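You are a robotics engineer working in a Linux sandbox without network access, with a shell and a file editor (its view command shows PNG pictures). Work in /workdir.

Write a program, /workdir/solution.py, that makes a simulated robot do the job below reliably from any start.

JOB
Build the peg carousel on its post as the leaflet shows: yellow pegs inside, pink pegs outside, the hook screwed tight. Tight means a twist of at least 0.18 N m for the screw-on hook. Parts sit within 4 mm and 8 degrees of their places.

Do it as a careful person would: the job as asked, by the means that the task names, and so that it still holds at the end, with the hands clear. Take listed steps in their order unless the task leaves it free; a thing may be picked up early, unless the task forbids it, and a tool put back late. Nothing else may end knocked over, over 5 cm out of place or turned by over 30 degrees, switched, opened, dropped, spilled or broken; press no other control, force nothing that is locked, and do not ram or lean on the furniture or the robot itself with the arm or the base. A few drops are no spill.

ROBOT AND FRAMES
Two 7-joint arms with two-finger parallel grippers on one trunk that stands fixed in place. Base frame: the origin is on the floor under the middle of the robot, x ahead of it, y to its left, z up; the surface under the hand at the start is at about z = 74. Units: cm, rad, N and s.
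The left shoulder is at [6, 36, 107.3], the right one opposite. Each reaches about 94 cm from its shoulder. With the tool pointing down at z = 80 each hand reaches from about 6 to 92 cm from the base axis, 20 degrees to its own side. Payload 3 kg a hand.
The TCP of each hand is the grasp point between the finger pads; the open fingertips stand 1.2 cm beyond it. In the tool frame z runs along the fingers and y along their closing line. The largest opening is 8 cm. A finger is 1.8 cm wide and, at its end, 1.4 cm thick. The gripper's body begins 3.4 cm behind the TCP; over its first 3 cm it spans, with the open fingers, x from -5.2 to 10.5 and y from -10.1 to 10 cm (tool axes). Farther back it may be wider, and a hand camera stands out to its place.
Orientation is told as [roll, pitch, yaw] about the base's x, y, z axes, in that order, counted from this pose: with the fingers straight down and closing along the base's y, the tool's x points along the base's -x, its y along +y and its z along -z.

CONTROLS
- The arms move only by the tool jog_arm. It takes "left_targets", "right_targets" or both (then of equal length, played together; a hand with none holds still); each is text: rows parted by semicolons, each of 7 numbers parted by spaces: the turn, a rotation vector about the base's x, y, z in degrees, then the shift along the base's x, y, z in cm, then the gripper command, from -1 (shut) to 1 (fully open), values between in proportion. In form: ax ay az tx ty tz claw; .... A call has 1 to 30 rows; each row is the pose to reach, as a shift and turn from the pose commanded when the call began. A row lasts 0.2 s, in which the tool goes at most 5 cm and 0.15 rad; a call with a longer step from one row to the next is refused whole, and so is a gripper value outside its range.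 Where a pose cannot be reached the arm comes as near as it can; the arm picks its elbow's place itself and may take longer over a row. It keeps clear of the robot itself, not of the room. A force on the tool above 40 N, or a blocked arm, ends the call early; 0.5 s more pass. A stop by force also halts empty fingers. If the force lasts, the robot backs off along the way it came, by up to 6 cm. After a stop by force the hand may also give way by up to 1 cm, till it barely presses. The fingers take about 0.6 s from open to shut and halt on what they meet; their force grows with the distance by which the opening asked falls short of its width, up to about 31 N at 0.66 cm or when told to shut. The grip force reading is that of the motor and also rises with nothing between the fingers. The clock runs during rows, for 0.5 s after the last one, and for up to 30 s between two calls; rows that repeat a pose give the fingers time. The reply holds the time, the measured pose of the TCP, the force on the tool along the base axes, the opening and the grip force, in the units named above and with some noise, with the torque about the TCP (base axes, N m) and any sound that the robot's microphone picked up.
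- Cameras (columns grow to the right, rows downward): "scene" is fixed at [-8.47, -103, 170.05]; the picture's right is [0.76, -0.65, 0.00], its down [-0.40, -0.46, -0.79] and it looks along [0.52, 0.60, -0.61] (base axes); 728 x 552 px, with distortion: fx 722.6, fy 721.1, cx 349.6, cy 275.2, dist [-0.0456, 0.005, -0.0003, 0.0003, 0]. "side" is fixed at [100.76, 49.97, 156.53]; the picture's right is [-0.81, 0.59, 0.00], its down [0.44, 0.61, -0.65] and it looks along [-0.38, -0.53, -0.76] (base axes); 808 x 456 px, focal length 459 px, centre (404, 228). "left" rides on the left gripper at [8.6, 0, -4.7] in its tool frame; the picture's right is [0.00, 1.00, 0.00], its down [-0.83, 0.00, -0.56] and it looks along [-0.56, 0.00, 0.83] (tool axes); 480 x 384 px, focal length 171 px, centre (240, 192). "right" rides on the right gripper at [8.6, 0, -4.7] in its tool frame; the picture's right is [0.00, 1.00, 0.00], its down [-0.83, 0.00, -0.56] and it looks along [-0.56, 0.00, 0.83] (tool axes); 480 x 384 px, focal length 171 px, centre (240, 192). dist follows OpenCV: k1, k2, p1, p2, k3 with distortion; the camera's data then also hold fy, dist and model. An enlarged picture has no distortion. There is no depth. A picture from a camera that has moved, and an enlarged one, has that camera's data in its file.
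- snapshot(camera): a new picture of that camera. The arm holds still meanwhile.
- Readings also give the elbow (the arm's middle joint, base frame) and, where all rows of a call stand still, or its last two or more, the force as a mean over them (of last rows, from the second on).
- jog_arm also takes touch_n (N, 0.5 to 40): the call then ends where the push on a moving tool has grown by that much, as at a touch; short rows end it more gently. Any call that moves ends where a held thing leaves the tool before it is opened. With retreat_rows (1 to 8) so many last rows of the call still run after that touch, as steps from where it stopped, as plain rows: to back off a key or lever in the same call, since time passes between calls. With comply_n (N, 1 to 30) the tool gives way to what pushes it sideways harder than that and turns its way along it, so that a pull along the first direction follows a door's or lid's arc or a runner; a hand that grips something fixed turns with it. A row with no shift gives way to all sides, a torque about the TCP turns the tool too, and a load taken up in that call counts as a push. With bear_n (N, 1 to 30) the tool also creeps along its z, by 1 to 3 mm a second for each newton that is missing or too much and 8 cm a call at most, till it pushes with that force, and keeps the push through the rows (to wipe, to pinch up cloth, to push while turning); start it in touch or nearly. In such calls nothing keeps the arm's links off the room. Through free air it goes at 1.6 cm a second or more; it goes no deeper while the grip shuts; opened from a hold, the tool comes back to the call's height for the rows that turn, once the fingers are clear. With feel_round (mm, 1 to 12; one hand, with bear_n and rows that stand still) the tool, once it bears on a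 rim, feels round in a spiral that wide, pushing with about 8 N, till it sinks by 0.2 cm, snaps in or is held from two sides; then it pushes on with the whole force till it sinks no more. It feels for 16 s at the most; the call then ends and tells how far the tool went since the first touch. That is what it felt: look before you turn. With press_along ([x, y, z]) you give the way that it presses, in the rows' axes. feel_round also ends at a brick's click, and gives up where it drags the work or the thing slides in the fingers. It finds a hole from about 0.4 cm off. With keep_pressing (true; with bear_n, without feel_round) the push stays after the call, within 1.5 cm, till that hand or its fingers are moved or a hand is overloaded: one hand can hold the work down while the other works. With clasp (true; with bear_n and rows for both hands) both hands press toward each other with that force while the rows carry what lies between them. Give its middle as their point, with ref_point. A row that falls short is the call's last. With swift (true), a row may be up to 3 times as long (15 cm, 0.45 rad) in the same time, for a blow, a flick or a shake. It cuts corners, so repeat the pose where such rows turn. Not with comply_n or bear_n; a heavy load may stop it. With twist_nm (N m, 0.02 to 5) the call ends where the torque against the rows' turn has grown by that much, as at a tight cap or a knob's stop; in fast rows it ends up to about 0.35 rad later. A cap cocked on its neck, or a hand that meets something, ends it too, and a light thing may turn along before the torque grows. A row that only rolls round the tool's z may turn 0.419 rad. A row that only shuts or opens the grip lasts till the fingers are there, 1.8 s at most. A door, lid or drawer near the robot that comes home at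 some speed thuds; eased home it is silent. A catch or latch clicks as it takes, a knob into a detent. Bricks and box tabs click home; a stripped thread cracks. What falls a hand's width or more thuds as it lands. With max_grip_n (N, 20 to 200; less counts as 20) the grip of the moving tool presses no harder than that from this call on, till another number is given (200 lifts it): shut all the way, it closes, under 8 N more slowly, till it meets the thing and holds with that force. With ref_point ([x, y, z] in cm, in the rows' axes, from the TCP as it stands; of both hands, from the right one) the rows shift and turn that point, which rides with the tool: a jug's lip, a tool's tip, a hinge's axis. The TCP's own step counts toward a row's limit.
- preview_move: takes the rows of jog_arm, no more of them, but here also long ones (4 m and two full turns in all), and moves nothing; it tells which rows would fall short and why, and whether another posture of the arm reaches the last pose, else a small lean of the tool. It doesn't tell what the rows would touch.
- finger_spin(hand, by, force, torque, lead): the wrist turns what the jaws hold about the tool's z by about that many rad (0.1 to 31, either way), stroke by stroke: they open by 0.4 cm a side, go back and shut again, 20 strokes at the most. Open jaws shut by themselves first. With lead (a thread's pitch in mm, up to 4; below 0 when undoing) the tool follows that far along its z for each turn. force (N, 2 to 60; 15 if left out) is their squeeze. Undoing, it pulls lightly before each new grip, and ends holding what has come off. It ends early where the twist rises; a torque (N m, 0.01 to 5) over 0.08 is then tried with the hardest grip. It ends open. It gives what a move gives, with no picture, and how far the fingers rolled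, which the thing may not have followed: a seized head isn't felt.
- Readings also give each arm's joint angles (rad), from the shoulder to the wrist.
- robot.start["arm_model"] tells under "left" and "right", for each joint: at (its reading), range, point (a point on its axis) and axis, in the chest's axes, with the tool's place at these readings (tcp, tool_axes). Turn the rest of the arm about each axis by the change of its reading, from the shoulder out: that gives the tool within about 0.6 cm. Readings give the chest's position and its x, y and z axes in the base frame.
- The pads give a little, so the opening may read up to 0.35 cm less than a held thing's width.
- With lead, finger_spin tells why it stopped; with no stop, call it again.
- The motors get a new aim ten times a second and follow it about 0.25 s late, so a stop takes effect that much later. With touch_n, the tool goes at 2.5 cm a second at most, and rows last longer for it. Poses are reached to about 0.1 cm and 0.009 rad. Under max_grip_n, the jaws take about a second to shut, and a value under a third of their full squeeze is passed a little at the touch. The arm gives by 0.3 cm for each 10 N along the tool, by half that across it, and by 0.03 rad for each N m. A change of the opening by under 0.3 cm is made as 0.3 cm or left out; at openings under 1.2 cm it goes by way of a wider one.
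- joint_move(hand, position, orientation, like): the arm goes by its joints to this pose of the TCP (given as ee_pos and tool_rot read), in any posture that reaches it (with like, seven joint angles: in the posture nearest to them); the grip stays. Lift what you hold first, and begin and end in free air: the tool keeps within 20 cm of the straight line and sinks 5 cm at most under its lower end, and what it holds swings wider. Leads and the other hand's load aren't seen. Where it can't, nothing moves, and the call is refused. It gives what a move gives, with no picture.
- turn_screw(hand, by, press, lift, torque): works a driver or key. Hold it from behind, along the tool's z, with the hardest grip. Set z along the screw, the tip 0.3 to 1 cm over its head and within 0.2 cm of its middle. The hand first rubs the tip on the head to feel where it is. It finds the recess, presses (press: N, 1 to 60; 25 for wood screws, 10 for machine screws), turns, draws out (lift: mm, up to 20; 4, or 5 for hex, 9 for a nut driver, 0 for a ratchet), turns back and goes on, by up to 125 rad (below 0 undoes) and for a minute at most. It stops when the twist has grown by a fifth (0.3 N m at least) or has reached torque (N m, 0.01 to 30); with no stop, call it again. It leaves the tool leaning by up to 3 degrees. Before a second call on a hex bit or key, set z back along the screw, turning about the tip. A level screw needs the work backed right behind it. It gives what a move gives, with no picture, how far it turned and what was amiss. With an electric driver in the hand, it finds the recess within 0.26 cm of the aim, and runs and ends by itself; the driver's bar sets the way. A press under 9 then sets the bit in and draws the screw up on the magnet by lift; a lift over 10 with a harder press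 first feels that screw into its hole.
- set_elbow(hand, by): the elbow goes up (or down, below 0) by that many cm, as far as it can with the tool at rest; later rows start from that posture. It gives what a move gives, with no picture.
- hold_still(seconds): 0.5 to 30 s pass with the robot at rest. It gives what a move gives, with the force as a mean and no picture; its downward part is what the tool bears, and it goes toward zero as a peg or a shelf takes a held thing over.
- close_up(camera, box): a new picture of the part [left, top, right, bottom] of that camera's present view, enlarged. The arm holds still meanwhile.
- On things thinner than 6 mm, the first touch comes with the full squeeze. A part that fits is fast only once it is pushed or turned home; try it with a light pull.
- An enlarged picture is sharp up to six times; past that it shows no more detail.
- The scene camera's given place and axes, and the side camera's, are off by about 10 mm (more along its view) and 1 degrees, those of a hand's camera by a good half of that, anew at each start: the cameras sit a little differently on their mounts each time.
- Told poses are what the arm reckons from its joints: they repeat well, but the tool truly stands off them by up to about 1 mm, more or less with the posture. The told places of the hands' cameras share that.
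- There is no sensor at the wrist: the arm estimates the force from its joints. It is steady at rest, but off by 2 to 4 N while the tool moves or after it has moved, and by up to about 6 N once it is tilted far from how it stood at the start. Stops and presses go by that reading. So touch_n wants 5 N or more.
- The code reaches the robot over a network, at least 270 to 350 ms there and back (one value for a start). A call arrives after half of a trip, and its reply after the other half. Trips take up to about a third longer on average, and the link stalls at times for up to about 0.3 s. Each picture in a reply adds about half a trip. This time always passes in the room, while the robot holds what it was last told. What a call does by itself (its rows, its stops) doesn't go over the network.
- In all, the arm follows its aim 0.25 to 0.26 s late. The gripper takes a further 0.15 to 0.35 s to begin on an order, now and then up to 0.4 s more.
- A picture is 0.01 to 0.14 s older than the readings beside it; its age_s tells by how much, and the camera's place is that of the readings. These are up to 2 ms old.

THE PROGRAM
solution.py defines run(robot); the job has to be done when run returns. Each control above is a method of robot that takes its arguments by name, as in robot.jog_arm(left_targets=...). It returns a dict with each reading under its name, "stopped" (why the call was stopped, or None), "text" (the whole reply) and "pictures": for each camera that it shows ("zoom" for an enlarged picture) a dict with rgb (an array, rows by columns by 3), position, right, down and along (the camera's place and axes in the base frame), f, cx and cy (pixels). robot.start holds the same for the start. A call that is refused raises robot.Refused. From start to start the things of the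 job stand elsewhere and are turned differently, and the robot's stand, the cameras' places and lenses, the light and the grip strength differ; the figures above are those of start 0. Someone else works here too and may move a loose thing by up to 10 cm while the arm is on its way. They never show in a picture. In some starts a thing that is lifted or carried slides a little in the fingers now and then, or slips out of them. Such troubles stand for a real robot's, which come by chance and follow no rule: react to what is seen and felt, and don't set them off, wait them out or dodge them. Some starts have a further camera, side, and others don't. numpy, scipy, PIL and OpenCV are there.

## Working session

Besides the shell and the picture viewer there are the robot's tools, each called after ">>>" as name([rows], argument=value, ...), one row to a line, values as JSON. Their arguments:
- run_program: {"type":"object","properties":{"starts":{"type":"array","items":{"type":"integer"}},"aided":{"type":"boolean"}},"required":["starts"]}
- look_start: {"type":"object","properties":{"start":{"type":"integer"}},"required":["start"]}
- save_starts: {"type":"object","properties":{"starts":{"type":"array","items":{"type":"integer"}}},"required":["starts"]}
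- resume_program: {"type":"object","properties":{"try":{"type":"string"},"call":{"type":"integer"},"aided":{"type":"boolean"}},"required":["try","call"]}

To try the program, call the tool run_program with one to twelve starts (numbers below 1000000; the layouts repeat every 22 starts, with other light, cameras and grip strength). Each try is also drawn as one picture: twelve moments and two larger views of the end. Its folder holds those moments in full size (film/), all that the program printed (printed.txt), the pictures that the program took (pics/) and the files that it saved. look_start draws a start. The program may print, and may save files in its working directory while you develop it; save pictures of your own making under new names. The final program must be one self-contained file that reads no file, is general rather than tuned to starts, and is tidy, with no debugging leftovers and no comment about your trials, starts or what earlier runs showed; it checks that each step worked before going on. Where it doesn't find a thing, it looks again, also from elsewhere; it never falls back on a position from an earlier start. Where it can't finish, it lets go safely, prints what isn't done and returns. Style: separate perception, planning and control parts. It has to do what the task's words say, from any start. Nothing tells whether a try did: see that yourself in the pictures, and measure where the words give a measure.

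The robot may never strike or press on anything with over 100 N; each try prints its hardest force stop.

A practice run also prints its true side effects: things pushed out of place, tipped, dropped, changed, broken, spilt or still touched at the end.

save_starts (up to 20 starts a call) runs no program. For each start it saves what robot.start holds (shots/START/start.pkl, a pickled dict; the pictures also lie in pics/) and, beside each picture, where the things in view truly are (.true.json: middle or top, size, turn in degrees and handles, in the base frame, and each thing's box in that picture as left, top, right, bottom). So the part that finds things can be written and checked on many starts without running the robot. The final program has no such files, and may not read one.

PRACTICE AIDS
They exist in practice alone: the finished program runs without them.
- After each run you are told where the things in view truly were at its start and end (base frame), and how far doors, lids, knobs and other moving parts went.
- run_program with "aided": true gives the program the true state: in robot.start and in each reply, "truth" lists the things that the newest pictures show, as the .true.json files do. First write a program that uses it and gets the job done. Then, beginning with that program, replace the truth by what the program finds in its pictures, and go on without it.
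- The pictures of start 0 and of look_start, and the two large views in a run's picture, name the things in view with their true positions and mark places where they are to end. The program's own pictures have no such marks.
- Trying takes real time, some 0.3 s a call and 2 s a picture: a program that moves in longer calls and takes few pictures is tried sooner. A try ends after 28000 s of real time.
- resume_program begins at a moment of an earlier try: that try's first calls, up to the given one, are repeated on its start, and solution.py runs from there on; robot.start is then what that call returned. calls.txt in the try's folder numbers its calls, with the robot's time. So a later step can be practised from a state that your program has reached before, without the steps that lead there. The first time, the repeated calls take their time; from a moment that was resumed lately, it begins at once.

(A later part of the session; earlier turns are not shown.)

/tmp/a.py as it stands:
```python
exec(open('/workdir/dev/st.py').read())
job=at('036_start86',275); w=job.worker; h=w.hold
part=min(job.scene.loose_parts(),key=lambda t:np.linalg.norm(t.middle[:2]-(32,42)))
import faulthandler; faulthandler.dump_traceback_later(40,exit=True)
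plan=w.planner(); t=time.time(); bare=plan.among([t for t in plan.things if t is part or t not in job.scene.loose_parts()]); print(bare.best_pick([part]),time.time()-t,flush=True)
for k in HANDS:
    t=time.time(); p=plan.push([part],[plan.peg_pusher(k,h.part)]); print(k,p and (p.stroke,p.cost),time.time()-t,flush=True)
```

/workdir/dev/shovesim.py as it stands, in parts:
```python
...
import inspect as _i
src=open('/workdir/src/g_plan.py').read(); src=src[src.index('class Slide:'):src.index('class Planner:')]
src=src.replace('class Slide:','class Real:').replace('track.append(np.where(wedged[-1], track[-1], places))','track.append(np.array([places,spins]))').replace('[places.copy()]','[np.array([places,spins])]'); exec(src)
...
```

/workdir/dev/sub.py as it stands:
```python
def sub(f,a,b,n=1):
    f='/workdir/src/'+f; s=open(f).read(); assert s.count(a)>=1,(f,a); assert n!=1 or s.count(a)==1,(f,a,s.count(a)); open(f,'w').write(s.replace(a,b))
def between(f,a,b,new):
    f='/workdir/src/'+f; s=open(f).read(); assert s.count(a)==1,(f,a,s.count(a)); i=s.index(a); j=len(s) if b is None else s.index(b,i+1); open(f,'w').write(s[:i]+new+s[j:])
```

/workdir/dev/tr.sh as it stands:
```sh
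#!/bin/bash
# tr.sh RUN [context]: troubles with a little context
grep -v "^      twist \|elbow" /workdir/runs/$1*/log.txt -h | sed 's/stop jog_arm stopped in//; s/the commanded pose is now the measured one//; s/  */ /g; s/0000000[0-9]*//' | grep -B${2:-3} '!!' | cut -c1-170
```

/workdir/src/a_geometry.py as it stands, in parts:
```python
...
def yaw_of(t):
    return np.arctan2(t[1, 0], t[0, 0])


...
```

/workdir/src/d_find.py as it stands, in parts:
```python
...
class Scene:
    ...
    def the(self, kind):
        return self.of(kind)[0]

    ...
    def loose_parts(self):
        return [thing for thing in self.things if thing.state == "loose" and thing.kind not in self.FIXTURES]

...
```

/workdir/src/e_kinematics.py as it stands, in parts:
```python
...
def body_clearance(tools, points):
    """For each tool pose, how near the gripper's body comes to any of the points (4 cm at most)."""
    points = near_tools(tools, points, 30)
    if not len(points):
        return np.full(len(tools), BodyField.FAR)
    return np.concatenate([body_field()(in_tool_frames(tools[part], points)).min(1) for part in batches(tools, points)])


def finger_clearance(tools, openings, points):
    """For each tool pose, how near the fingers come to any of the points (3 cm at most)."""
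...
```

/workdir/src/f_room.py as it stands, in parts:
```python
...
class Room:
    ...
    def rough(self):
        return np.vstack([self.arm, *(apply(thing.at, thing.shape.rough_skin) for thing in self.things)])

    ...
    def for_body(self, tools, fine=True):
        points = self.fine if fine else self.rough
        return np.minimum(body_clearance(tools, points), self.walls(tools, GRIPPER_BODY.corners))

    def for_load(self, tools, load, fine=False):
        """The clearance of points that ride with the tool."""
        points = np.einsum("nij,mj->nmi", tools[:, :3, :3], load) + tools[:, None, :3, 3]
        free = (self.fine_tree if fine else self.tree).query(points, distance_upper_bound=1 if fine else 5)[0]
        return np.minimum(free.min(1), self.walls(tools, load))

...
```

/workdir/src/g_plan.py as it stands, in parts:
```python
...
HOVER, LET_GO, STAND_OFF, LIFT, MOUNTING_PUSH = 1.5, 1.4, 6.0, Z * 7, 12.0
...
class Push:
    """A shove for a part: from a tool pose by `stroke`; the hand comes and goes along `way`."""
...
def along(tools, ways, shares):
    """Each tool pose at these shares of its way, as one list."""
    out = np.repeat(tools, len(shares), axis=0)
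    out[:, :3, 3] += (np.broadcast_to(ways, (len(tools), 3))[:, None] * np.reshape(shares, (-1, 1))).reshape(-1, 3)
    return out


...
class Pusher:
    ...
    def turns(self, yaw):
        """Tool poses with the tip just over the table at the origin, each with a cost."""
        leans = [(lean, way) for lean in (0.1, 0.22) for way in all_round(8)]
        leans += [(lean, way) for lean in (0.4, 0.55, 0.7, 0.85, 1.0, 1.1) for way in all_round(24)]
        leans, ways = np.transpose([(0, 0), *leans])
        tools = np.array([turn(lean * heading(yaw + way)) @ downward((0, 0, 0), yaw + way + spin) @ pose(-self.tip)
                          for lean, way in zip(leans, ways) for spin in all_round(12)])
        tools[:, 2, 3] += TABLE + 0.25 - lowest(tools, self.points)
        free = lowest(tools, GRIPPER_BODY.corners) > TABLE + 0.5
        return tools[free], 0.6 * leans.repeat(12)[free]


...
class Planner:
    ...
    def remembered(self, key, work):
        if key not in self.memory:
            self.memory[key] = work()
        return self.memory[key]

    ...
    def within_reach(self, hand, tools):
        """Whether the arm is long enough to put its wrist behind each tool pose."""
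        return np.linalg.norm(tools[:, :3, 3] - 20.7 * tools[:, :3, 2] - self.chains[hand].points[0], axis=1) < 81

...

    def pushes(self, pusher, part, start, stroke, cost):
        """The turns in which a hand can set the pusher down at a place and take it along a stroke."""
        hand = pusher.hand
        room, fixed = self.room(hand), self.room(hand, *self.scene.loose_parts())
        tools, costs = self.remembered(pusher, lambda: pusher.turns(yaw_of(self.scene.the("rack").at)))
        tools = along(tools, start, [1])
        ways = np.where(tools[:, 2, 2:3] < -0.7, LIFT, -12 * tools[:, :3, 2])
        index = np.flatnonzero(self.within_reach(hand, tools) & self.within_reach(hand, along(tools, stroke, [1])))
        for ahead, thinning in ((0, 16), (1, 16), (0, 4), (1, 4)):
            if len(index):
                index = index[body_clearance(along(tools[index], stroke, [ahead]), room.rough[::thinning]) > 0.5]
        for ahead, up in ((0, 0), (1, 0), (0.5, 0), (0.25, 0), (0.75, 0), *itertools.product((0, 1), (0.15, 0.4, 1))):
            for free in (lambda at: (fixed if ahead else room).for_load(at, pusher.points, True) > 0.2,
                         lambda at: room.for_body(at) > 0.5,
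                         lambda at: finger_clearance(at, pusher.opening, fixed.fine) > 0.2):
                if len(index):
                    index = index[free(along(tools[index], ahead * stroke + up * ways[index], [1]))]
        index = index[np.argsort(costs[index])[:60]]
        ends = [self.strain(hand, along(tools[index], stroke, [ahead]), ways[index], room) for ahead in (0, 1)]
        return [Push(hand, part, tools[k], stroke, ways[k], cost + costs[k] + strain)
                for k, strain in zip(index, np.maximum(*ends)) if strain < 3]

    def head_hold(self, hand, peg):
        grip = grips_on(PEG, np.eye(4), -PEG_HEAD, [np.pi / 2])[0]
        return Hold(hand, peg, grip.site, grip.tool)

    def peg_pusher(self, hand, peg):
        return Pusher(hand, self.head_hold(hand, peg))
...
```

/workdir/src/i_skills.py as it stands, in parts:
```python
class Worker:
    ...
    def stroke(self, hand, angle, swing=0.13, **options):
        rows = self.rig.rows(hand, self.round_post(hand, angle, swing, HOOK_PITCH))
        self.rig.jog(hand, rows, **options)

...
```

```bash
cd /workdir; cat > /tmp/e.py <<'E'
exec(open('/workdir/dev/sub.py').read())
between('g_plan.py','''    def pushes(self, pusher, part, start, stroke, cost):''','''    def head_hold(self, hand, peg):''','''    def pushes(self, pusher, part, start, stroke, cost):
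        """The plainest turns in which a hand can set the pusher down at a place and take it along a stroke."""
        def free_among(index):
            for thinning, ahead in itertools.product((16, 4), (0, 1)):
                if len(index):
                    index = index[body_clearance(along(tools[index], stroke, [ahead]), room.rough[::thinning]) > 0.5]
            for ahead, up in (*itertools.product((0, 1, 0.5, 0.25, 0.75), [0]), *itertools.product((0, 1), (0.15, 0.4, 1))):
                for free in (lambda at: (fixed if ahead else room).for_load(at, pusher.points, True) > 0.2,
                             lambda at: room.for_body(at) > 0.5,
                             lambda at: finger_clearance(at, pusher.opening, fixed.fine) > 0.2):
                    if len(index):
                        index = index[free(along(tools[index], ahead * stroke + up * ways[index], [1]))]
            return index

        hand = pusher.hand
        room, fixed = self.room(hand), self.room(hand, *self.scene.loose_parts())
        tools, costs = self.remembered(pusher, lambda: pusher.turns(yaw_of(self.scene.the("rack").at)))
        tools = along(tools, start, [1])
        ways = np.where(tools[:, 2, 2:3] < -0.7, LIFT, -12 * tools[:, :3, 2])
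        index = np.flatnonzero(self.within_reach(hand, tools) & self.within_reach(hand, along(tools, stroke, [1])))
        batches = map(free_among, np.split(index, [100, 300, 700]))
        index = np.fromiter(itertools.islice(itertools.chain.from_iterable(batches), 60), int)
        ends = [self.strain(hand, along(tools[index], stroke, [ahead]), ways[index], room) for ahead in (0, 1)]
        return [Push(hand, part, tools[k], stroke, ways[k], cost + costs[k] + strain)
                for k, strain in zip(index, np.maximum(*ends)) if strain < 3]

''')
sub('g_plan.py','''            for ahead, up in (*itertools.product((0, 1, 0.5, 0.25, 0.75), [0]), *itertools.product((0, 1), (0.15, 0.4, 1))):
''','''            for ahead, up in (*itertools.product((0, 1), (0, 0.15, 0.4, 1)), (0.5, 0), (0.25, 0), (0.75, 0)):
''')
sub('g_plan.py','"""Tool poses with the tip just over the table at the origin, each with a cost."""','"""Tool poses with the tip just over the table at the origin, each with a cost; the cheapest first."""')
E
python /tmp/e.py; python /tmp/a.py 2>&1 | cut -c1-200 | tail -2;  awk 'length>120 {print FILENAME": "$0}' src/*.py
```

```text
left (array([9.72, 9.7 , 0.  ]), np.float64(3.6667311026339435)) 36.882118463516235
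right (array([4.06, 4.05, 0.  ]), np.float64(2.0663833210271125)) 0.4421274662017822
```

```bash
cd /workdir; python dev/unused.py; (timeout 500 python dev/plansim.py 8 > /tmp/o1 2>&1 & timeout 500 python dev/plansim.py 18 > /tmp/o2 2>&1; wait); grep -c "" /tmp/o1; grep -i "push\|bug\|trace\|error" /tmp/o1 /tmp/o2 | cut -c1-150 | head -20; tail -n 3 /tmp/o1 /tmp/o2 | cut -c1-200
```

```text
def run
undefined set()
1
/tmp/o1:8 undone [] picks 37 downs 17 overs 18 pushes 3 unreach 0 swings 5 off 0 real 209 []
/tmp/o2:18 undone [] picks 33 downs 13 overs 15 pushes 1 unreach 0 swings 6 off 0 real 152 []
==> /tmp/o1 <==
8 undone [] picks 37 downs 17 overs 18 pushes 3 unreach 0 swings 5 off 0 real 209 []

==> /tmp/o2 <==
18 undone [] picks 33 downs 13 overs 15 pushes 1 unreach 0 swings 6 off 0 real 152 []
```

```bash
cd /workdir; cp -r src backup/src_p; MAXT=30 dev/build.sh dev; cat dev/build.sh
```

```text
3523 solution.py
#!/bin/bash
# build.sh          -> self-contained solution.py
# build.sh dev [RUN CALL] -> frozen copy of the sources plus the tracing wrapper
cd /workdir
if [ "$1" = dev ]; then
  { cat src/*.py; echo; echo "import time,pickle,sys,os,glob as _g"; echo "class Fake:
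    def __init__(s,n): s.start=pickle.load(open(f'/workdir/shots/{n}/start.pkl','rb'))"; cat dev/trace.py
    echo "def run(robot):"; echo "    STOP[0]=lambda job:sum('!!' in l for l in LOG)>=${MAXT:-8} ${EXTRA}"
    if [ -n "$2" ]; then echo "    dev_run(robot,('$2',$3))"; else echo "    dev_run(robot)"; fi; } > solution.py
else
  cat src/*.py > solution.py
fi
python -m py_compile solution.py && wc -l solution.py
```

>>> run_program(starts=[140,133,130,123,124,125,126])

```text
start 140: the program ran to its end; ended at 2956 s after 1557 calls; force stops 0; side effects: none; picture: runs/041_start140/film.png
truly, at the start (base frame, cm): carousel hub middle [54.7, 11.5, 77.7], turned 141.0 degrees; carousel arm middle [61.9, -33.1, 75.4], turned 139.0 degrees; carousel arm middle [53.8, -48.6, 75.4], turned 67.0 degrees; carousel arm middle [87.0, -41.2, 75.4], turned -90.0 degrees; carousel arm middle [54.4, -20.9, 75.4], turned -152.0 degrees; carousel arm middle [85.9, -12.6, 75.4], turned -86.0 degrees; carousel arm middle [60.3, -5.9, 75.4], turned -112.0 degrees; swivel peg middle [74.3, -0.3, 74.9], turned 74.0 degrees; swivel peg middle [79.6, 28.5, 74.8], turned 84.0 degrees; swivel peg middle [62.4, 25.3, 74.8], turned -143.0 degrees; swivel peg middle [88.8, 7.1, 74.8], turned 5.0 degrees; swivel peg middle [76.1, -8.9, 74.8], turned 89.0 degrees; swivel peg middle [68.2, -1.7, 74.8], turned 26.0 degrees; swivel peg middle [75.4, 25.2, 75.7], turned -4.0 degrees; swivel peg middle [73.4, -10.7, 74.9], turned -117.0 degrees; swivel peg middle [46.1, -4.6, 74.7], turned 80.0 degrees
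truly, at the end (base frame, cm): carousel hub middle [68.0, -15.0, 86.2], turned -30.0 degrees; carousel arm middle [67.9, -5.8, 86.9], turned 92.0 degrees; carousel arm middle [60.1, -10.3, 86.9], turned 149.0 degrees; carousel arm middle [76.0, -10.4, 86.9], turned 31.0 degrees; carousel arm middle [60.0, -19.5, 86.9], turned -151.0 degrees; carousel arm middle [76.0, -19.6, 86.9], turned -29.0 degrees; carousel arm middle [67.9, -24.2, 86.9], turned -91.0 degrees; swivel peg middle [75.6, -19.3, 84.6], turned -86.0 degrees; swivel peg middle [75.5, -10.7, 84.5], turned -116.0 degrees; swivel peg middle [60.5, -19.4, 84.6], turned -44.0 degrees; swivel peg middle [67.9, -23.7, 84.5], turned -43.0 degrees; swivel peg middle [60.5, -10.6, 84.5], turned 42.0 degrees; swivel peg middle [67.9, -6.3, 84.6], turned -134.0 degrees; swivel peg middle [80.2, -7.8, 84.6], turned -88.0 degrees; swivel peg middle [67.7, -0.8, 84.6], turned -63.0 degrees; swivel peg middle [67.8, -29.3, 84.6], turned 116.0 degrees
Trying again: the fingers missed the arm.
Trying again: the pink peg isn't where it was.
undone [] real 2543 s

start 133: the program ran to its end; ended at 2834 s after 1433 calls; force stops 0; side effects: none; picture: runs/041_start133/film.png
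truly, at the start (base frame, cm): carousel hub middle [55.3, 15.9, 77.7], turned -175.0 degrees; carousel arm middle [64.0, -35.8, 75.4], turned 29.0 degrees; carousel arm middle [79.0, -15.2, 75.4], turned 89.0 degrees; carousel arm middle [93.0, -48.4, 75.4], turned -2.0 degrees; carousel arm middle [81.4, -30.9, 75.4], turned -132.0 degrees; carousel arm middle [88.9, -5.5, 75.4], turned 92.0 degrees; carousel arm middle [49.3, -7.2, 75.4], turned -81.0 degrees; swivel peg middle [55.3, 23.9, 74.8], turned 123.0 degrees; swivel peg middle [64.8, 3.3, 74.9], turned -52.0 degrees; swivel peg middle [70.8, 31.8, 74.8], turned 90.0 degrees; swivel peg middle [67.1, -4.5, 75.4], turned 140.0 degrees; swivel peg middle [91.4, 15.1, 74.8], turned -128.0 degrees; swivel peg middle [81.9, -2.0, 74.8], turned -77.0 degrees; swivel peg middle [67.4, 29.1, 74.8], turned -122.0 degrees; swivel peg middle [76.0, 1.5, 74.8], turned 62.0 degrees; swivel peg middle [59.1, -7.0, 74.8], turned 144.0 degrees
truly, at the end (base frame, cm): carousel hub middle [68.0, -10.0, 86.2], turned 149.0 degrees; carousel arm middle [67.9, -0.8, 86.9], turned 91.0 degrees; carousel arm middle [59.9, -5.5, 86.9], turned 152.0 degrees; carousel arm middle [67.9, -19.2, 86.9], turned -90.0 degrees; carousel arm middle [60.0, -14.6, 86.9], turned -150.0 degrees; carousel arm middle [76.0, -5.4, 86.9], turned 30.0 degrees; carousel arm middle [76.0, -14.6, 86.9], turned -29.0 degrees; swivel peg middle [60.4, -5.8, 84.5], turned -162.0 degrees; swivel peg middle [60.5, -14.4, 84.5], turned 76.0 degrees; swivel peg middle [68.0, -18.7, 84.5], turned -62.0 degrees; swivel peg middle [75.6, -14.3, 84.5], turned 42.0 degrees; swivel peg middle [68.0, -1.3, 84.5], turned 33.0 degrees; swivel peg middle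 [67.8, -24.2, 84.5], turned -53.0 degrees; swivel peg middle [55.5, -3.1, 84.5], turned 126.0 degrees; swivel peg middle [80.2, -2.9, 84.5], turned -177.0 degrees; swivel peg middle [55.7, -17.2, 84.5], turned 167.0 degrees
Trying again: the yellow peg isn't in the left hand.
Trying again: the arm can't be gripped as planned.
Trying again: the pink peg isn't in the right hand.
Trying again: the pink peg isn't in the left hand.
undone [] real 2285 s

start 130: the program ran to its end; ended at 2757 s after 1346 calls; force stops 2, the hardest at 40 N; side effects: none; picture: runs/041_start130/film.png
truly, at the start (base frame, cm): carousel hub middle [28.1, 21.5, 77.7], turned 90.0 degrees; carousel arm middle [29.3, -14.0, 75.4], turned 101.0 degrees; carousel arm middle [50.4, -4.2, 75.4], turned -79.0 degrees; carousel arm middle [53.5, -19.5, 75.4], turned 67.0 degrees; carousel arm middle [42.4, -32.8, 75.4], turned -128.0 degrees; carousel arm middle [62.2, 10.3, 75.4], turned 91.0 degrees; carousel arm middle [36.8, -5.6, 75.4], turned -86.0 degrees; swivel peg middle [39.6, 50.2, 74.8], turned -86.0 degrees; swivel peg middle [48.0, 28.0, 74.8], turned 170.0 degrees; swivel peg middle [43.7, 29.3, 74.8], turned -70.0 degrees; swivel peg middle [31.9, 41.9, 74.8], turned 141.0 degrees; swivel peg middle [42.0, 21.2, 74.8], turned 44.0 degrees; swivel peg middle [64.2, 28.2, 74.8], turned -152.0 degrees; swivel peg middle [56.3, 28.9, 74.8], turned -135.0 degrees; swivel peg middle [57.4, 24.1, 74.8], turned -80.0 degrees; swivel peg middle [57.7, 50.5, 74.9], turned -85.0 degrees
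truly, at the end (base frame, cm): carousel hub middle [43.0, 10.0, 86.2], turned 90.0 degrees; carousel arm middle [51.0, 5.4, 86.9], turned -30.0 degrees; carousel arm middle [43.0, 0.8, 86.9], turned -90.0 degrees; carousel arm middle [43.0, 19.2, 86.9], turned 90.0 degrees; carousel arm middle [51.0, 14.7, 86.9], turned 31.0 degrees; carousel arm middle [35.1, 14.7, 86.9], turned 149.0 degrees; carousel arm middle [35.0, 5.4, 86.9], turned -150.0 degrees; swivel peg middle [35.5, 14.5, 84.5], turned 179.0 degrees; swivel peg middle [43.0, 1.3, 84.5], turned -58.0 degrees; swivel peg middle [35.4, 5.8, 84.6], turned -69.0 degrees; swivel peg middle [42.9, 18.7, 84.6], turned 133.0 degrees; swivel peg middle [50.5, 14.4, 84.5], turned 176.0 degrees; swivel peg middle [50.4, 5.5, 84.6], turned 13.0 degrees; swivel peg middle [55.3, 3.0, 84.6], turned -155.0 degrees; swivel peg middle [42.9, 24.1, 84.6], turned 104.0 degrees; swivel peg middle [30.8, 17.3, 84.6], turned -83.0 degrees
undone [] real 2312 s

start 123: the program ran to its end; ended at 2520 s after 1229 calls; force stops 0; side effects: none; picture: runs/041_start123/film.png
truly, at the start (base frame, cm): carousel hub middle [50.8, 28.8, 77.7], turned 131.0 degrees; carousel arm middle [47.9, -20.1, 75.4], turned -75.0 degrees; carousel arm middle [61.9, -19.5, 75.4], turned -55.0 degrees; carousel arm middle [74.7, -25.1, 75.4], turned 122.0 degrees; carousel arm middle [58.3, -31.3, 75.4], turned 10.0 degrees; carousel arm middle [48.7, -3.4, 75.4], turned 158.0 degrees; carousel arm middle [49.3, 10.3, 75.4], turned 26.0 degrees; swivel peg middle [65.8, 43.4, 74.8], turned 150.0 degrees; swivel peg middle [64.4, 15.6, 74.8], turned 32.0 degrees; swivel peg middle [61.2, 5.1, 75.1], turned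 -102.0 degrees; swivel peg middle [75.7, 9.0, 74.8], turned -73.0 degrees; swivel peg middle [76.3, -5.8, 74.8], turned -144.0 degrees; swivel peg middle [85.3, 31.0, 74.8], turned -79.0 degrees; swivel peg middle [77.5, 3.2, 74.8], turned -72.0 degrees; swivel peg middle [73.4, 17.0, 74.8], turned 151.0 degrees; swivel peg middle [69.0, 8.2, 74.8], turned 20.0 degrees
truly, at the end (base frame, cm): carousel hub middle [63.0, 0.0, 86.2], turned 90.0 degrees; carousel arm middle [62.9, -9.2, 86.9], turned -90.0 degrees; carousel arm middle [62.9, 9.2, 86.9], turned 91.0 degrees; carousel arm middle [70.9, 4.6, 86.9], turned 31.0 degrees; carousel arm middle [55.0, -4.6, 86.9], turned -150.0 degrees; carousel arm middle [55.0, 4.6, 86.9], turned 150.0 degrees; carousel arm middle [71.0, -4.6, 86.9], turned -29.0 degrees; swivel peg middle [70.5, 4.3, 84.5], turned -30.0 degrees; swivel peg middle [63.1, 8.6, 84.5], turned -45.0 degrees; swivel peg middle [55.5, 4.5, 84.5], turned -106.0 degrees; swivel peg middle [70.6, -4.2, 84.6], turned 149.0 degrees; swivel peg middle [62.9, -8.7, 84.5], turned 179.0 degrees; swivel peg middle [55.5, -4.3, 84.5], turned -22.0 degrees; swivel peg middle [63.0, -14.1, 84.5], turned -164.0 degrees; swivel peg middle [50.6, -7.0, 84.6], turned -47.0 degrees; swivel peg middle [75.3, -6.9, 84.6], turned -29.0 degrees
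Trying again: the pink peg can't be gripped as planned.
undone [] real 1992 s

start 124: the program ran to its end; ended at 2748 s after 1406 calls; force stops 0; side effects: none; picture: runs/041_start124/film.png
truly, at the start (base frame, cm): carousel hub middle [36.8, 4.1, 77.7], turned 176.0 degrees; carousel arm middle [41.7, -38.0, 75.4], turned 114.0 degrees; carousel arm middle [59.8, -33.3, 75.4], turned -99.0 degrees; carousel arm middle [42.6, -52.2, 75.4], turned -26.0 degrees; carousel arm middle [71.1, -18.6, 75.4], turned -83.0 degrees; carousel arm middle [68.4, -34.4, 75.4], turned -94.0 degrees; carousel arm middle [38.0, -27.5, 75.4], turned -6.0 degrees; swivel peg middle [45.4, 9.5, 74.8], turned -6.0 degrees; swivel peg middle [71.3, 13.7, 74.8], turned 37.0 degrees; swivel peg middle [58.3, 18.6, 74.8], turned -104.0 degrees; swivel peg middle [37.8, 14.0, 74.8], turned -32.0 degrees; swivel peg middle [58.6, -11.5, 74.8], turned -49.0 degrees; swivel peg middle [50.4, 20.5, 74.8], turned 173.0 degrees; swivel peg middle [52.0, -12.7, 75.1], turned -133.0 degrees; swivel peg middle [62.7, -1.6, 74.8], turned 75.0 degrees; swivel peg middle [49.8, -7.1, 74.8], turned 67.0 degrees
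truly, at the end (base frame, cm): carousel hub middle [53.0, -20.0, 86.2], turned 150.0 degrees; carousel arm middle [45.1, -24.7, 86.9], turned -149.0 degrees; carousel arm middle [61.0, -15.4, 86.9], turned 31.0 degrees; carousel arm middle [53.1, -29.2, 86.9], turned -89.0 degrees; carousel arm middle [45.0, -15.5, 86.9], turned 151.0 degrees; carousel arm middle [53.0, -10.8, 86.9], turned 91.0 degrees; carousel arm middle [61.0, -24.6, 86.9], turned -30.0 degrees; swivel peg middle [60.6, -24.3, 84.5], turned 92.0 degrees; swivel peg middle [53.1, -28.9, 84.5], turned 26.0 degrees; swivel peg middle [45.5, -24.4, 84.5], turned -178.0 degrees; swivel peg middle [60.5, -15.6, 84.6], turned 170.0 degrees; swivel peg middle [45.5, -15.8, 84.6], turned 44.0 degrees; swivel peg middle [52.9, -11.3, 84.5], turned -164.0 degrees; swivel peg middle [53.2, -34.2, 84.6], turned -17.0 degrees; swivel peg middle [52.9, -5.8, 84.5], turned 3.0 degrees; swivel peg middle [40.6, -13.1, 84.6], turned -44.0 degrees
Trying again: the arm isn't where it was.
Trying again: the pink peg can't be made out in the right hand.
Trying again: the pink peg can't be made out in the right hand.
Trying again: the pink peg can't be made out in the right hand.
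Trying again: the pink peg can't be made out in the right hand.
Trying again: the pink peg can't be made out in the right hand.
Trying again: the pink peg can't be made out in the right hand.
Trying again: the pink peg can't be made out in the right hand.
Trying again: the pink peg can't be made out in the right hand.
Trying again: the pink peg can't be made out in the right hand.
Trying again: the pink peg can't be made out in the right hand.
Trying again: the pink peg can't be made out in the right hand.
Trying again: the pink peg can't be made out in the right hand.
Trying again: the pink peg can't be made out in the right hand.
Trying again: the arm isn't in the right hand.
Trying again: the pink peg isn't in the left hand.
undone [] real 2286 s

start 125: the program ran to its end; ended at 2920 s after 1547 calls; force stops 0; side effects: none; picture: runs/041_start125/film.png
truly, at the start (base frame, cm): carousel hub middle [31.5, -6.5, 77.7], turned 24.0 degrees; carousel arm middle [30.6, -42.9, 75.4], turned -86.0 degrees; carousel arm middle [62.5, -60.3, 75.4], turned -135.0 degrees; carousel arm middle [37.9, -66.6, 75.4], turned 159.0 degrees; carousel arm middle [47.8, -56.0, 75.4], turned -39.0 degrees; carousel arm middle [53.5, -76.5, 75.4], turned 165.0 degrees; carousel arm middle [34.4, -22.7, 75.4], turned -117.0 degrees; swivel peg middle [49.9, -18.1, 74.8], turned 95.0 degrees; swivel peg middle [68.2, -12.1, 74.9], turned 70.0 degrees; swivel peg middle [58.5, 14.9, 74.8], turned 44.0 degrees; swivel peg middle [61.5, 1.9, 74.8], turned 2.0 degrees; swivel peg middle [56.7, -14.1, 74.8], turned -146.0 degrees; swivel peg middle [57.6, -22.5, 74.8], turned -75.0 degrees; swivel peg middle [50.2, -28.9, 74.9], turned -167.0 degrees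; swivel peg middle [59.6, -3.7, 74.8], turned -2.0 degrees; swivel peg middle [60.8, -19.3, 74.8], turned 87.0 degrees
truly, at the end (base frame, cm): carousel hub middle [43.0, -30.0, 86.2], turned 28.0 degrees; carousel arm middle [50.9, -34.7, 86.9], turned -30.0 degrees; carousel arm middle [43.0, -20.8, 86.9], turned 91.0 degrees; carousel arm middle [42.8, -39.2, 86.9], turned -91.0 degrees; carousel arm middle [51.0, -25.4, 86.9], turned 31.0 degrees; carousel arm middle [35.1, -25.2, 86.9], turned 149.0 degrees; carousel arm middle [34.9, -34.4, 86.9], turned -151.0 degrees; swivel peg middle [50.6, -25.7, 84.6], turned 175.0 degrees; swivel peg middle [43.1, -21.2, 84.5], turned 106.0 degrees; swivel peg middle [35.4, -34.1, 84.5], turned 149.0 degrees; swivel peg middle [42.9, -38.7, 84.6], turned 44.0 degrees; swivel peg middle [50.5, -34.5, 84.5], turned -76.0 degrees; swivel peg middle [35.6, -25.5, 84.6], turned 104.0 degrees; swivel peg middle [30.9, -22.6, 84.6], turned -82.0 degrees; swivel peg middle [42.7, -44.2, 84.6], turned 1.0 degrees; swivel peg middle [55.2, -37.3, 84.5], turned 18.0 degrees
Trying again: the hook can't be made out in the right hand.
Trying again: the arm isn't in the right hand.
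Trying again: the arm isn't in the right hand.
Trying again: the pink peg isn't in the left hand.
Trying again: the pink peg can't be gripped as planned.
Trying again: the yellow peg isn't seen in its place.
Trying again: the yellow peg isn't seen in its place.
Trying again: the yellow peg isn't seen in its place.
Trying again: the yellow peg isn't seen in its place.
Trying again: the yellow peg isn't seen in its place.
Trying again: the yellow peg isn't seen in its place.
Trying again: the yellow peg isn't where it was.
Trying again: the yellow peg isn't seen in its place.
Trying again: the yellow peg isn't seen in its place.
Trying again: the yellow peg isn't seen in its place.
Trying again: the yellow peg isn't seen in its place.
Trying again: the yellow peg isn't seen in its place.
Trying again: the yellow peg isn't seen in its place.
Trying again: the yellow peg isn't seen in its place.
Trying again: the yellow peg isn't seen in its place.
undone ['1 x yellow peg to mount', 'the last check'] real 2524 s

start 126: the program ran to its end; ended at 2258 s after 1149 calls; force stops 0; side effects: none; picture: runs/041_start126/film.png
truly, at the start (base frame, cm): carousel hub middle [43.1, 31.9, 77.7], turned -11.0 degrees; carousel arm middle [72.9, -35.6, 75.4], turned 78.0 degrees; carousel arm middle [47.4, -25.6, 75.4], turned -104.0 degrees; carousel arm middle [70.4, -4.7, 75.4], turned 0.0 degrees; carousel arm middle [66.6, -49.0, 75.4], turned -86.0 degrees; carousel arm middle [65.9, -16.0, 75.4], turned -94.0 degrees; carousel arm middle [60.8, 3.7, 75.4], turned -45.0 degrees; swivel peg middle [39.5, 2.2, 74.8], turned -72.0 degrees; swivel peg middle [72.6, 14.7, 74.8], turned -90.0 degrees; swivel peg middle [75.9, 21.9, 74.8], turned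 -16.0 degrees; swivel peg middle [72.2, 3.4, 74.8], turned -134.0 degrees; swivel peg middle [54.3, 39.9, 74.8], turned 23.0 degrees; swivel peg middle [55.1, -7.2, 75.9], turned -178.0 degrees; swivel peg middle [58.3, 12.1, 74.8], turned 167.0 degrees; swivel peg middle [58.9, 34.0, 74.8], turned 80.0 degrees; swivel peg middle [38.8, 11.2, 74.8], turned -133.0 degrees
truly, at the end (base frame, cm): carousel hub middle [58.0, -5.0, 86.2], turned -31.0 degrees; carousel arm middle [50.0, -0.4, 86.9], turned 151.0 degrees; carousel arm middle [58.1, -14.2, 86.9], turned -89.0 degrees; carousel arm middle [57.9, 4.2, 86.9], turned 92.0 degrees; carousel arm middle [66.0, -9.6, 86.9], turned -30.0 degrees; carousel arm middle [50.0, -9.7, 86.9], turned -149.0 degrees; carousel arm middle [66.0, -0.4, 86.9], turned 31.0 degrees; swivel peg middle [50.3, -9.3, 84.5], turned -74.0 degrees; swivel peg middle [58.0, 3.8, 84.5], turned -59.0 degrees; swivel peg middle [50.4, -0.7, 84.5], turned 32.0 degrees; swivel peg middle [65.5, -9.3, 84.5], turned 117.0 degrees; swivel peg middle [65.5, -0.6, 84.5], turned 164.0 degrees; swivel peg middle [58.0, -13.7, 84.5], turned -61.0 degrees; swivel peg middle [45.8, -12.3, 84.5], turned 153.0 degrees; swivel peg middle [70.3, 2.2, 84.5], turned 152.0 degrees; swivel peg middle [58.0, -19.3, 84.5], turned -14.0 degrees
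undone [] real 1851 s
```

```bash
cd /workdir; dev/tr.sh 041_start125 6 | tail -120 | cut -c1-150 | head -90
```

```text
 #1086 refit pink peg agree 0.89 moved [0.03 0.16 0.2 ] tilt 0.0 turn 33.3
#1086 t2176 r1915 pick right pink peg site(0, 0, -0.6) [45.1 12.34 75.88] tilt45 open4.0 cost1.33
 #1091 identify pink peg True agree 0.93 at [47.23 10.25 74.94] axis [-0.7 0.71 0.1 ] moved [ 0.14 -0.08 0.18]
 !! the pink peg can't be gripped as planned
--
 #1247 refit yellow peg agree 0.62 moved [-0.22 -0.19 0.09] tilt 1.0 turn 41.3
 #1247 refit yellow peg agree 0.62 moved [ 0.12 -0.17 0.14] tilt 1.1 turn 4.4
 #1250 refit arm agree 0.92 moved [-0.01 0.01 -0.01] tilt 0.1 turn 0.1
 #1250 refit yellow peg agree 0.88 moved [-0.15 -0.19 0.13] tilt 0.5 turn 93.8
 #1250 refit yellow peg agree 0.89 moved [ 0.19 -0.18 0.2 ] tilt 0.4 turn 0.6
#1250 t2498 r2161 press_home yellow peg [ 43.25 -21.12 84.51] [ 42.91 -21.11 87.86]
 !! the yellow peg isn't seen in its place
--
 #1286 refit yellow peg agree 0.80 moved [ 0.2 -0.03 0.14] tilt 0.4 turn 121.3
 #1286 refit yellow peg agree 0.80 moved [0.12 0.08 0.19] tilt 0.2 turn 121.0
 #1289 refit arm agree 0.93 moved [-0.03 -0.02 -0.01] tilt 0.1 turn 0.3
 #1289 refit yellow peg agree 0.92 moved [0.2 0.02 0.1 ] tilt 1.2 turn 38.8
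 #1289 refit yellow peg agree 0.92 moved [0.13 0.13 0.2 ] tilt 0.8 turn 40.7
#1289 t2565 r2203 press_home yellow peg [ 42.74 -38.62 84.54] [ 42.79 -38.72 87.86]
 !! the yellow peg isn't seen in its place
--
 #1304 refit yellow peg agree 0.57 moved [ 0.03 -0.1 0.03] tilt 1.1 turn 1.6
 #1304 refit yellow peg agree 0.57 moved [ 0.05 -0.03 0.03] tilt 1.5 turn 6.8
 #1307 refit arm agree 0.94 moved [ 0.01 0.02 -0.01] tilt 0.1 turn 0.1
 #1307 refit yellow peg agree 0.91 moved [ 0.1 -0.1 0.06] tilt 0.3 turn 8.1
 #1307 refit yellow peg agree 0.90 moved [ 0.16 -0.09 0.21] tilt 0.2 turn 106.5
#1307 t2590 r2221 press_home yellow peg [ 43. -21.13 84.57] [ 42.96 -21.14 87.86]
 !! the yellow peg isn't seen in its place
--
 #1325 refit yellow peg agree 0.60 moved [0.04 0.06 0.11] tilt 1.2 turn 5.2
 #1325 refit yellow peg agree 0.59 moved [ 0.1 -0.07 0.12] tilt 0.7 turn 5.0
 #1328 refit arm agree 0.95 moved [ 0.01 -0.04 -0.01] tilt 0.1 turn 0.1
 #1328 refit yellow peg agree 0.89 moved [0.1 0.01 0.15] tilt 0.3 turn 98.4
 #1328 refit yellow peg agree 0.89 moved [ 0.15 -0.07 0.17] tilt 0.8 turn 27.0
#1328 t2619 r2245 press_home yellow peg [ 42.99 -21.25 84.46] [ 42.96 -21.17 87.86]
 !! the yellow peg isn't seen in its place
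--
 #1346 refit yellow peg agree 0.60 moved [0.03 0.07 0.11] tilt 0.6 turn 4.1
 #1346 refit yellow peg agree 0.60 moved [ 0.09 -0.07 0.12] tilt 1.3 turn 1.5
 #1349 refit arm agree 0.94 moved [ 0.01 -0.03 -0.01] tilt 0.1 turn 0.1
 #1349 refit yellow peg agree 0.90 moved [0.1 0.03 0.18] tilt 0.4 turn 100.6
 #1349 refit yellow peg agree 0.90 moved [ 0.16 -0.08 0.21] tilt 0.6 turn 115.8
#1349 t2647 r2266 press_home yellow peg [ 43. -21.27 84.44] [ 42.96 -21.17 87.86]
 !! the yellow peg isn't seen in its place
--
 #1367 refit yellow peg agree 0.61 moved [0.03 0.05 0.14] tilt 0.7 turn 3.8
 #1367 refit yellow peg agree 0.61 moved [ 0.1 -0.07 0.13] tilt 1.3 turn 47.8
 #1370 refit arm agree 0.93 moved [ 0.01 -0.03 -0.01] tilt 0.1 turn 0.1
 #1370 refit yellow peg agree 0.89 moved [0.1 0.02 0.17] tilt 0.2 turn 99.9
 #1370 refit yellow peg agree 0.89 moved [ 0.16 -0.08 0.19] tilt 0.6 turn 116.0
#1370 t2676 r2287 press_home yellow peg [ 42.99 -21.26 84.43] [ 42.96 -21.17 87.86]
 !! the yellow peg isn't seen in its place
#1370 t2676 r2287 search
#1376 t2687 r2297 look_again yellow peg [ 33.68 -23.61 74.83]
 #1380 identify yellow peg False agree 0.00 at [ 33.68 -23.61 74.83] axis [0.97 0.21 0.12] moved [0. 0. 0.]
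 !! the yellow peg isn't where it was
--
 #1393 refit yellow peg agree 0.63 moved [-0.02 -0.09 0.06] tilt 1.0 turn 2.5
 #1393 refit yellow peg agree 0.63 moved [ 0.02 -0.01 0.01] tilt 1.5 turn 6.2
 #1396 refit arm agree 0.93 moved [ 0. 0.03 -0.01] tilt 0.1 turn 0.1
 #1396 refit yellow peg agree 0.88 moved [ 0.06 -0.07 0.08] tilt 0.5 turn 102.6
 #1396 refit yellow peg agree 0.88 moved [ 0.15 -0.09 0.19] tilt 0.5 turn 7.2
#1396 t2713 r2315 press_home yellow peg [ 43.03 -21.15 84.56] [ 42.96 -21.12 87.86]
 !! the yellow peg isn't seen in its place
--
 #1414 refit yellow peg agree 0.62 moved [0.04 0.05 0.12] tilt 0.8 turn 139.0
 #1414 refit yellow peg agree 0.62 moved [ 0.09 -0.07 0.14] tilt 0.7 turn 128.3
 #1417 refit arm agree 0.94 moved [ 0.01 0. -0.01] tilt 0.1 turn 0.1
 #1417 refit yellow peg agree 0.90 moved [0.09 0.05 0.14] tilt 0.9 turn 128.4
 #1417 refit yellow peg agree 0.89 moved [ 0.15 -0.07 0.18] tilt 0.7 turn 111.9
#1417 t2741 r2336 press_home yellow peg [ 42.99 -21.26 84.44] [ 42.96 -21.14 87.86]
 !! the yellow peg isn't seen in its place
--
 #1436 refit yellow peg agree 0.65 moved [0.02 0.07 0.12] tilt 1.1 turn 43.5
 #1436 refit yellow peg agree 0.65 moved [ 0.09 -0.07 0.14] tilt 0.8 turn 5.4
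 #1439 refit arm agree 0.93 moved [ 0.01 0. -0.01] tilt 0.1 turn 0.1
 #1439 refit yellow peg agree 0.88 moved [0.09 0.06 0.18] tilt 0.7 turn 6.7
 #1439 refit yellow peg agree 0.90 moved [ 0.16 -0.08 0.19] tilt 0.8 turn 25.0
#1439 t2771 r2356 press_home yellow peg [ 43.01 -21.28 84.43] [ 42.96 -21.14 87.86]
 !! the yellow peg isn't seen in its place
--
 #1457 refit yellow peg agree 0.62 moved [0.03 0.07 0.13] tilt 0.7 turn 34.9
 #1457 refit yellow peg agree 0.63 moved [ 0.09 -0.07 0.14] tilt 1.3 turn 135.2
 #1460 refit arm agree 0.94 moved [ 0.01 -0.02 -0.01] tilt 0.1 turn 0.1
 #1460 refit yellow peg agree 0.91 moved [0.09 0.03 0.17] tilt 0.8 turn 23.8
 #1460 refit yellow peg agree 0.90 moved [ 0.15 -0.09 0.18] tilt 0.6 turn 84.5
#1460 t2799 r2381 press_home yellow peg [ 43. -21.26 84.43] [ 42.95 -21.14 87.86]
 !! the yellow peg isn't seen in its place
--
 #1478 refit yellow peg agree 0.62 moved [ 0.11 -0.01 0.11] tilt 0.8 turn 38.5
```

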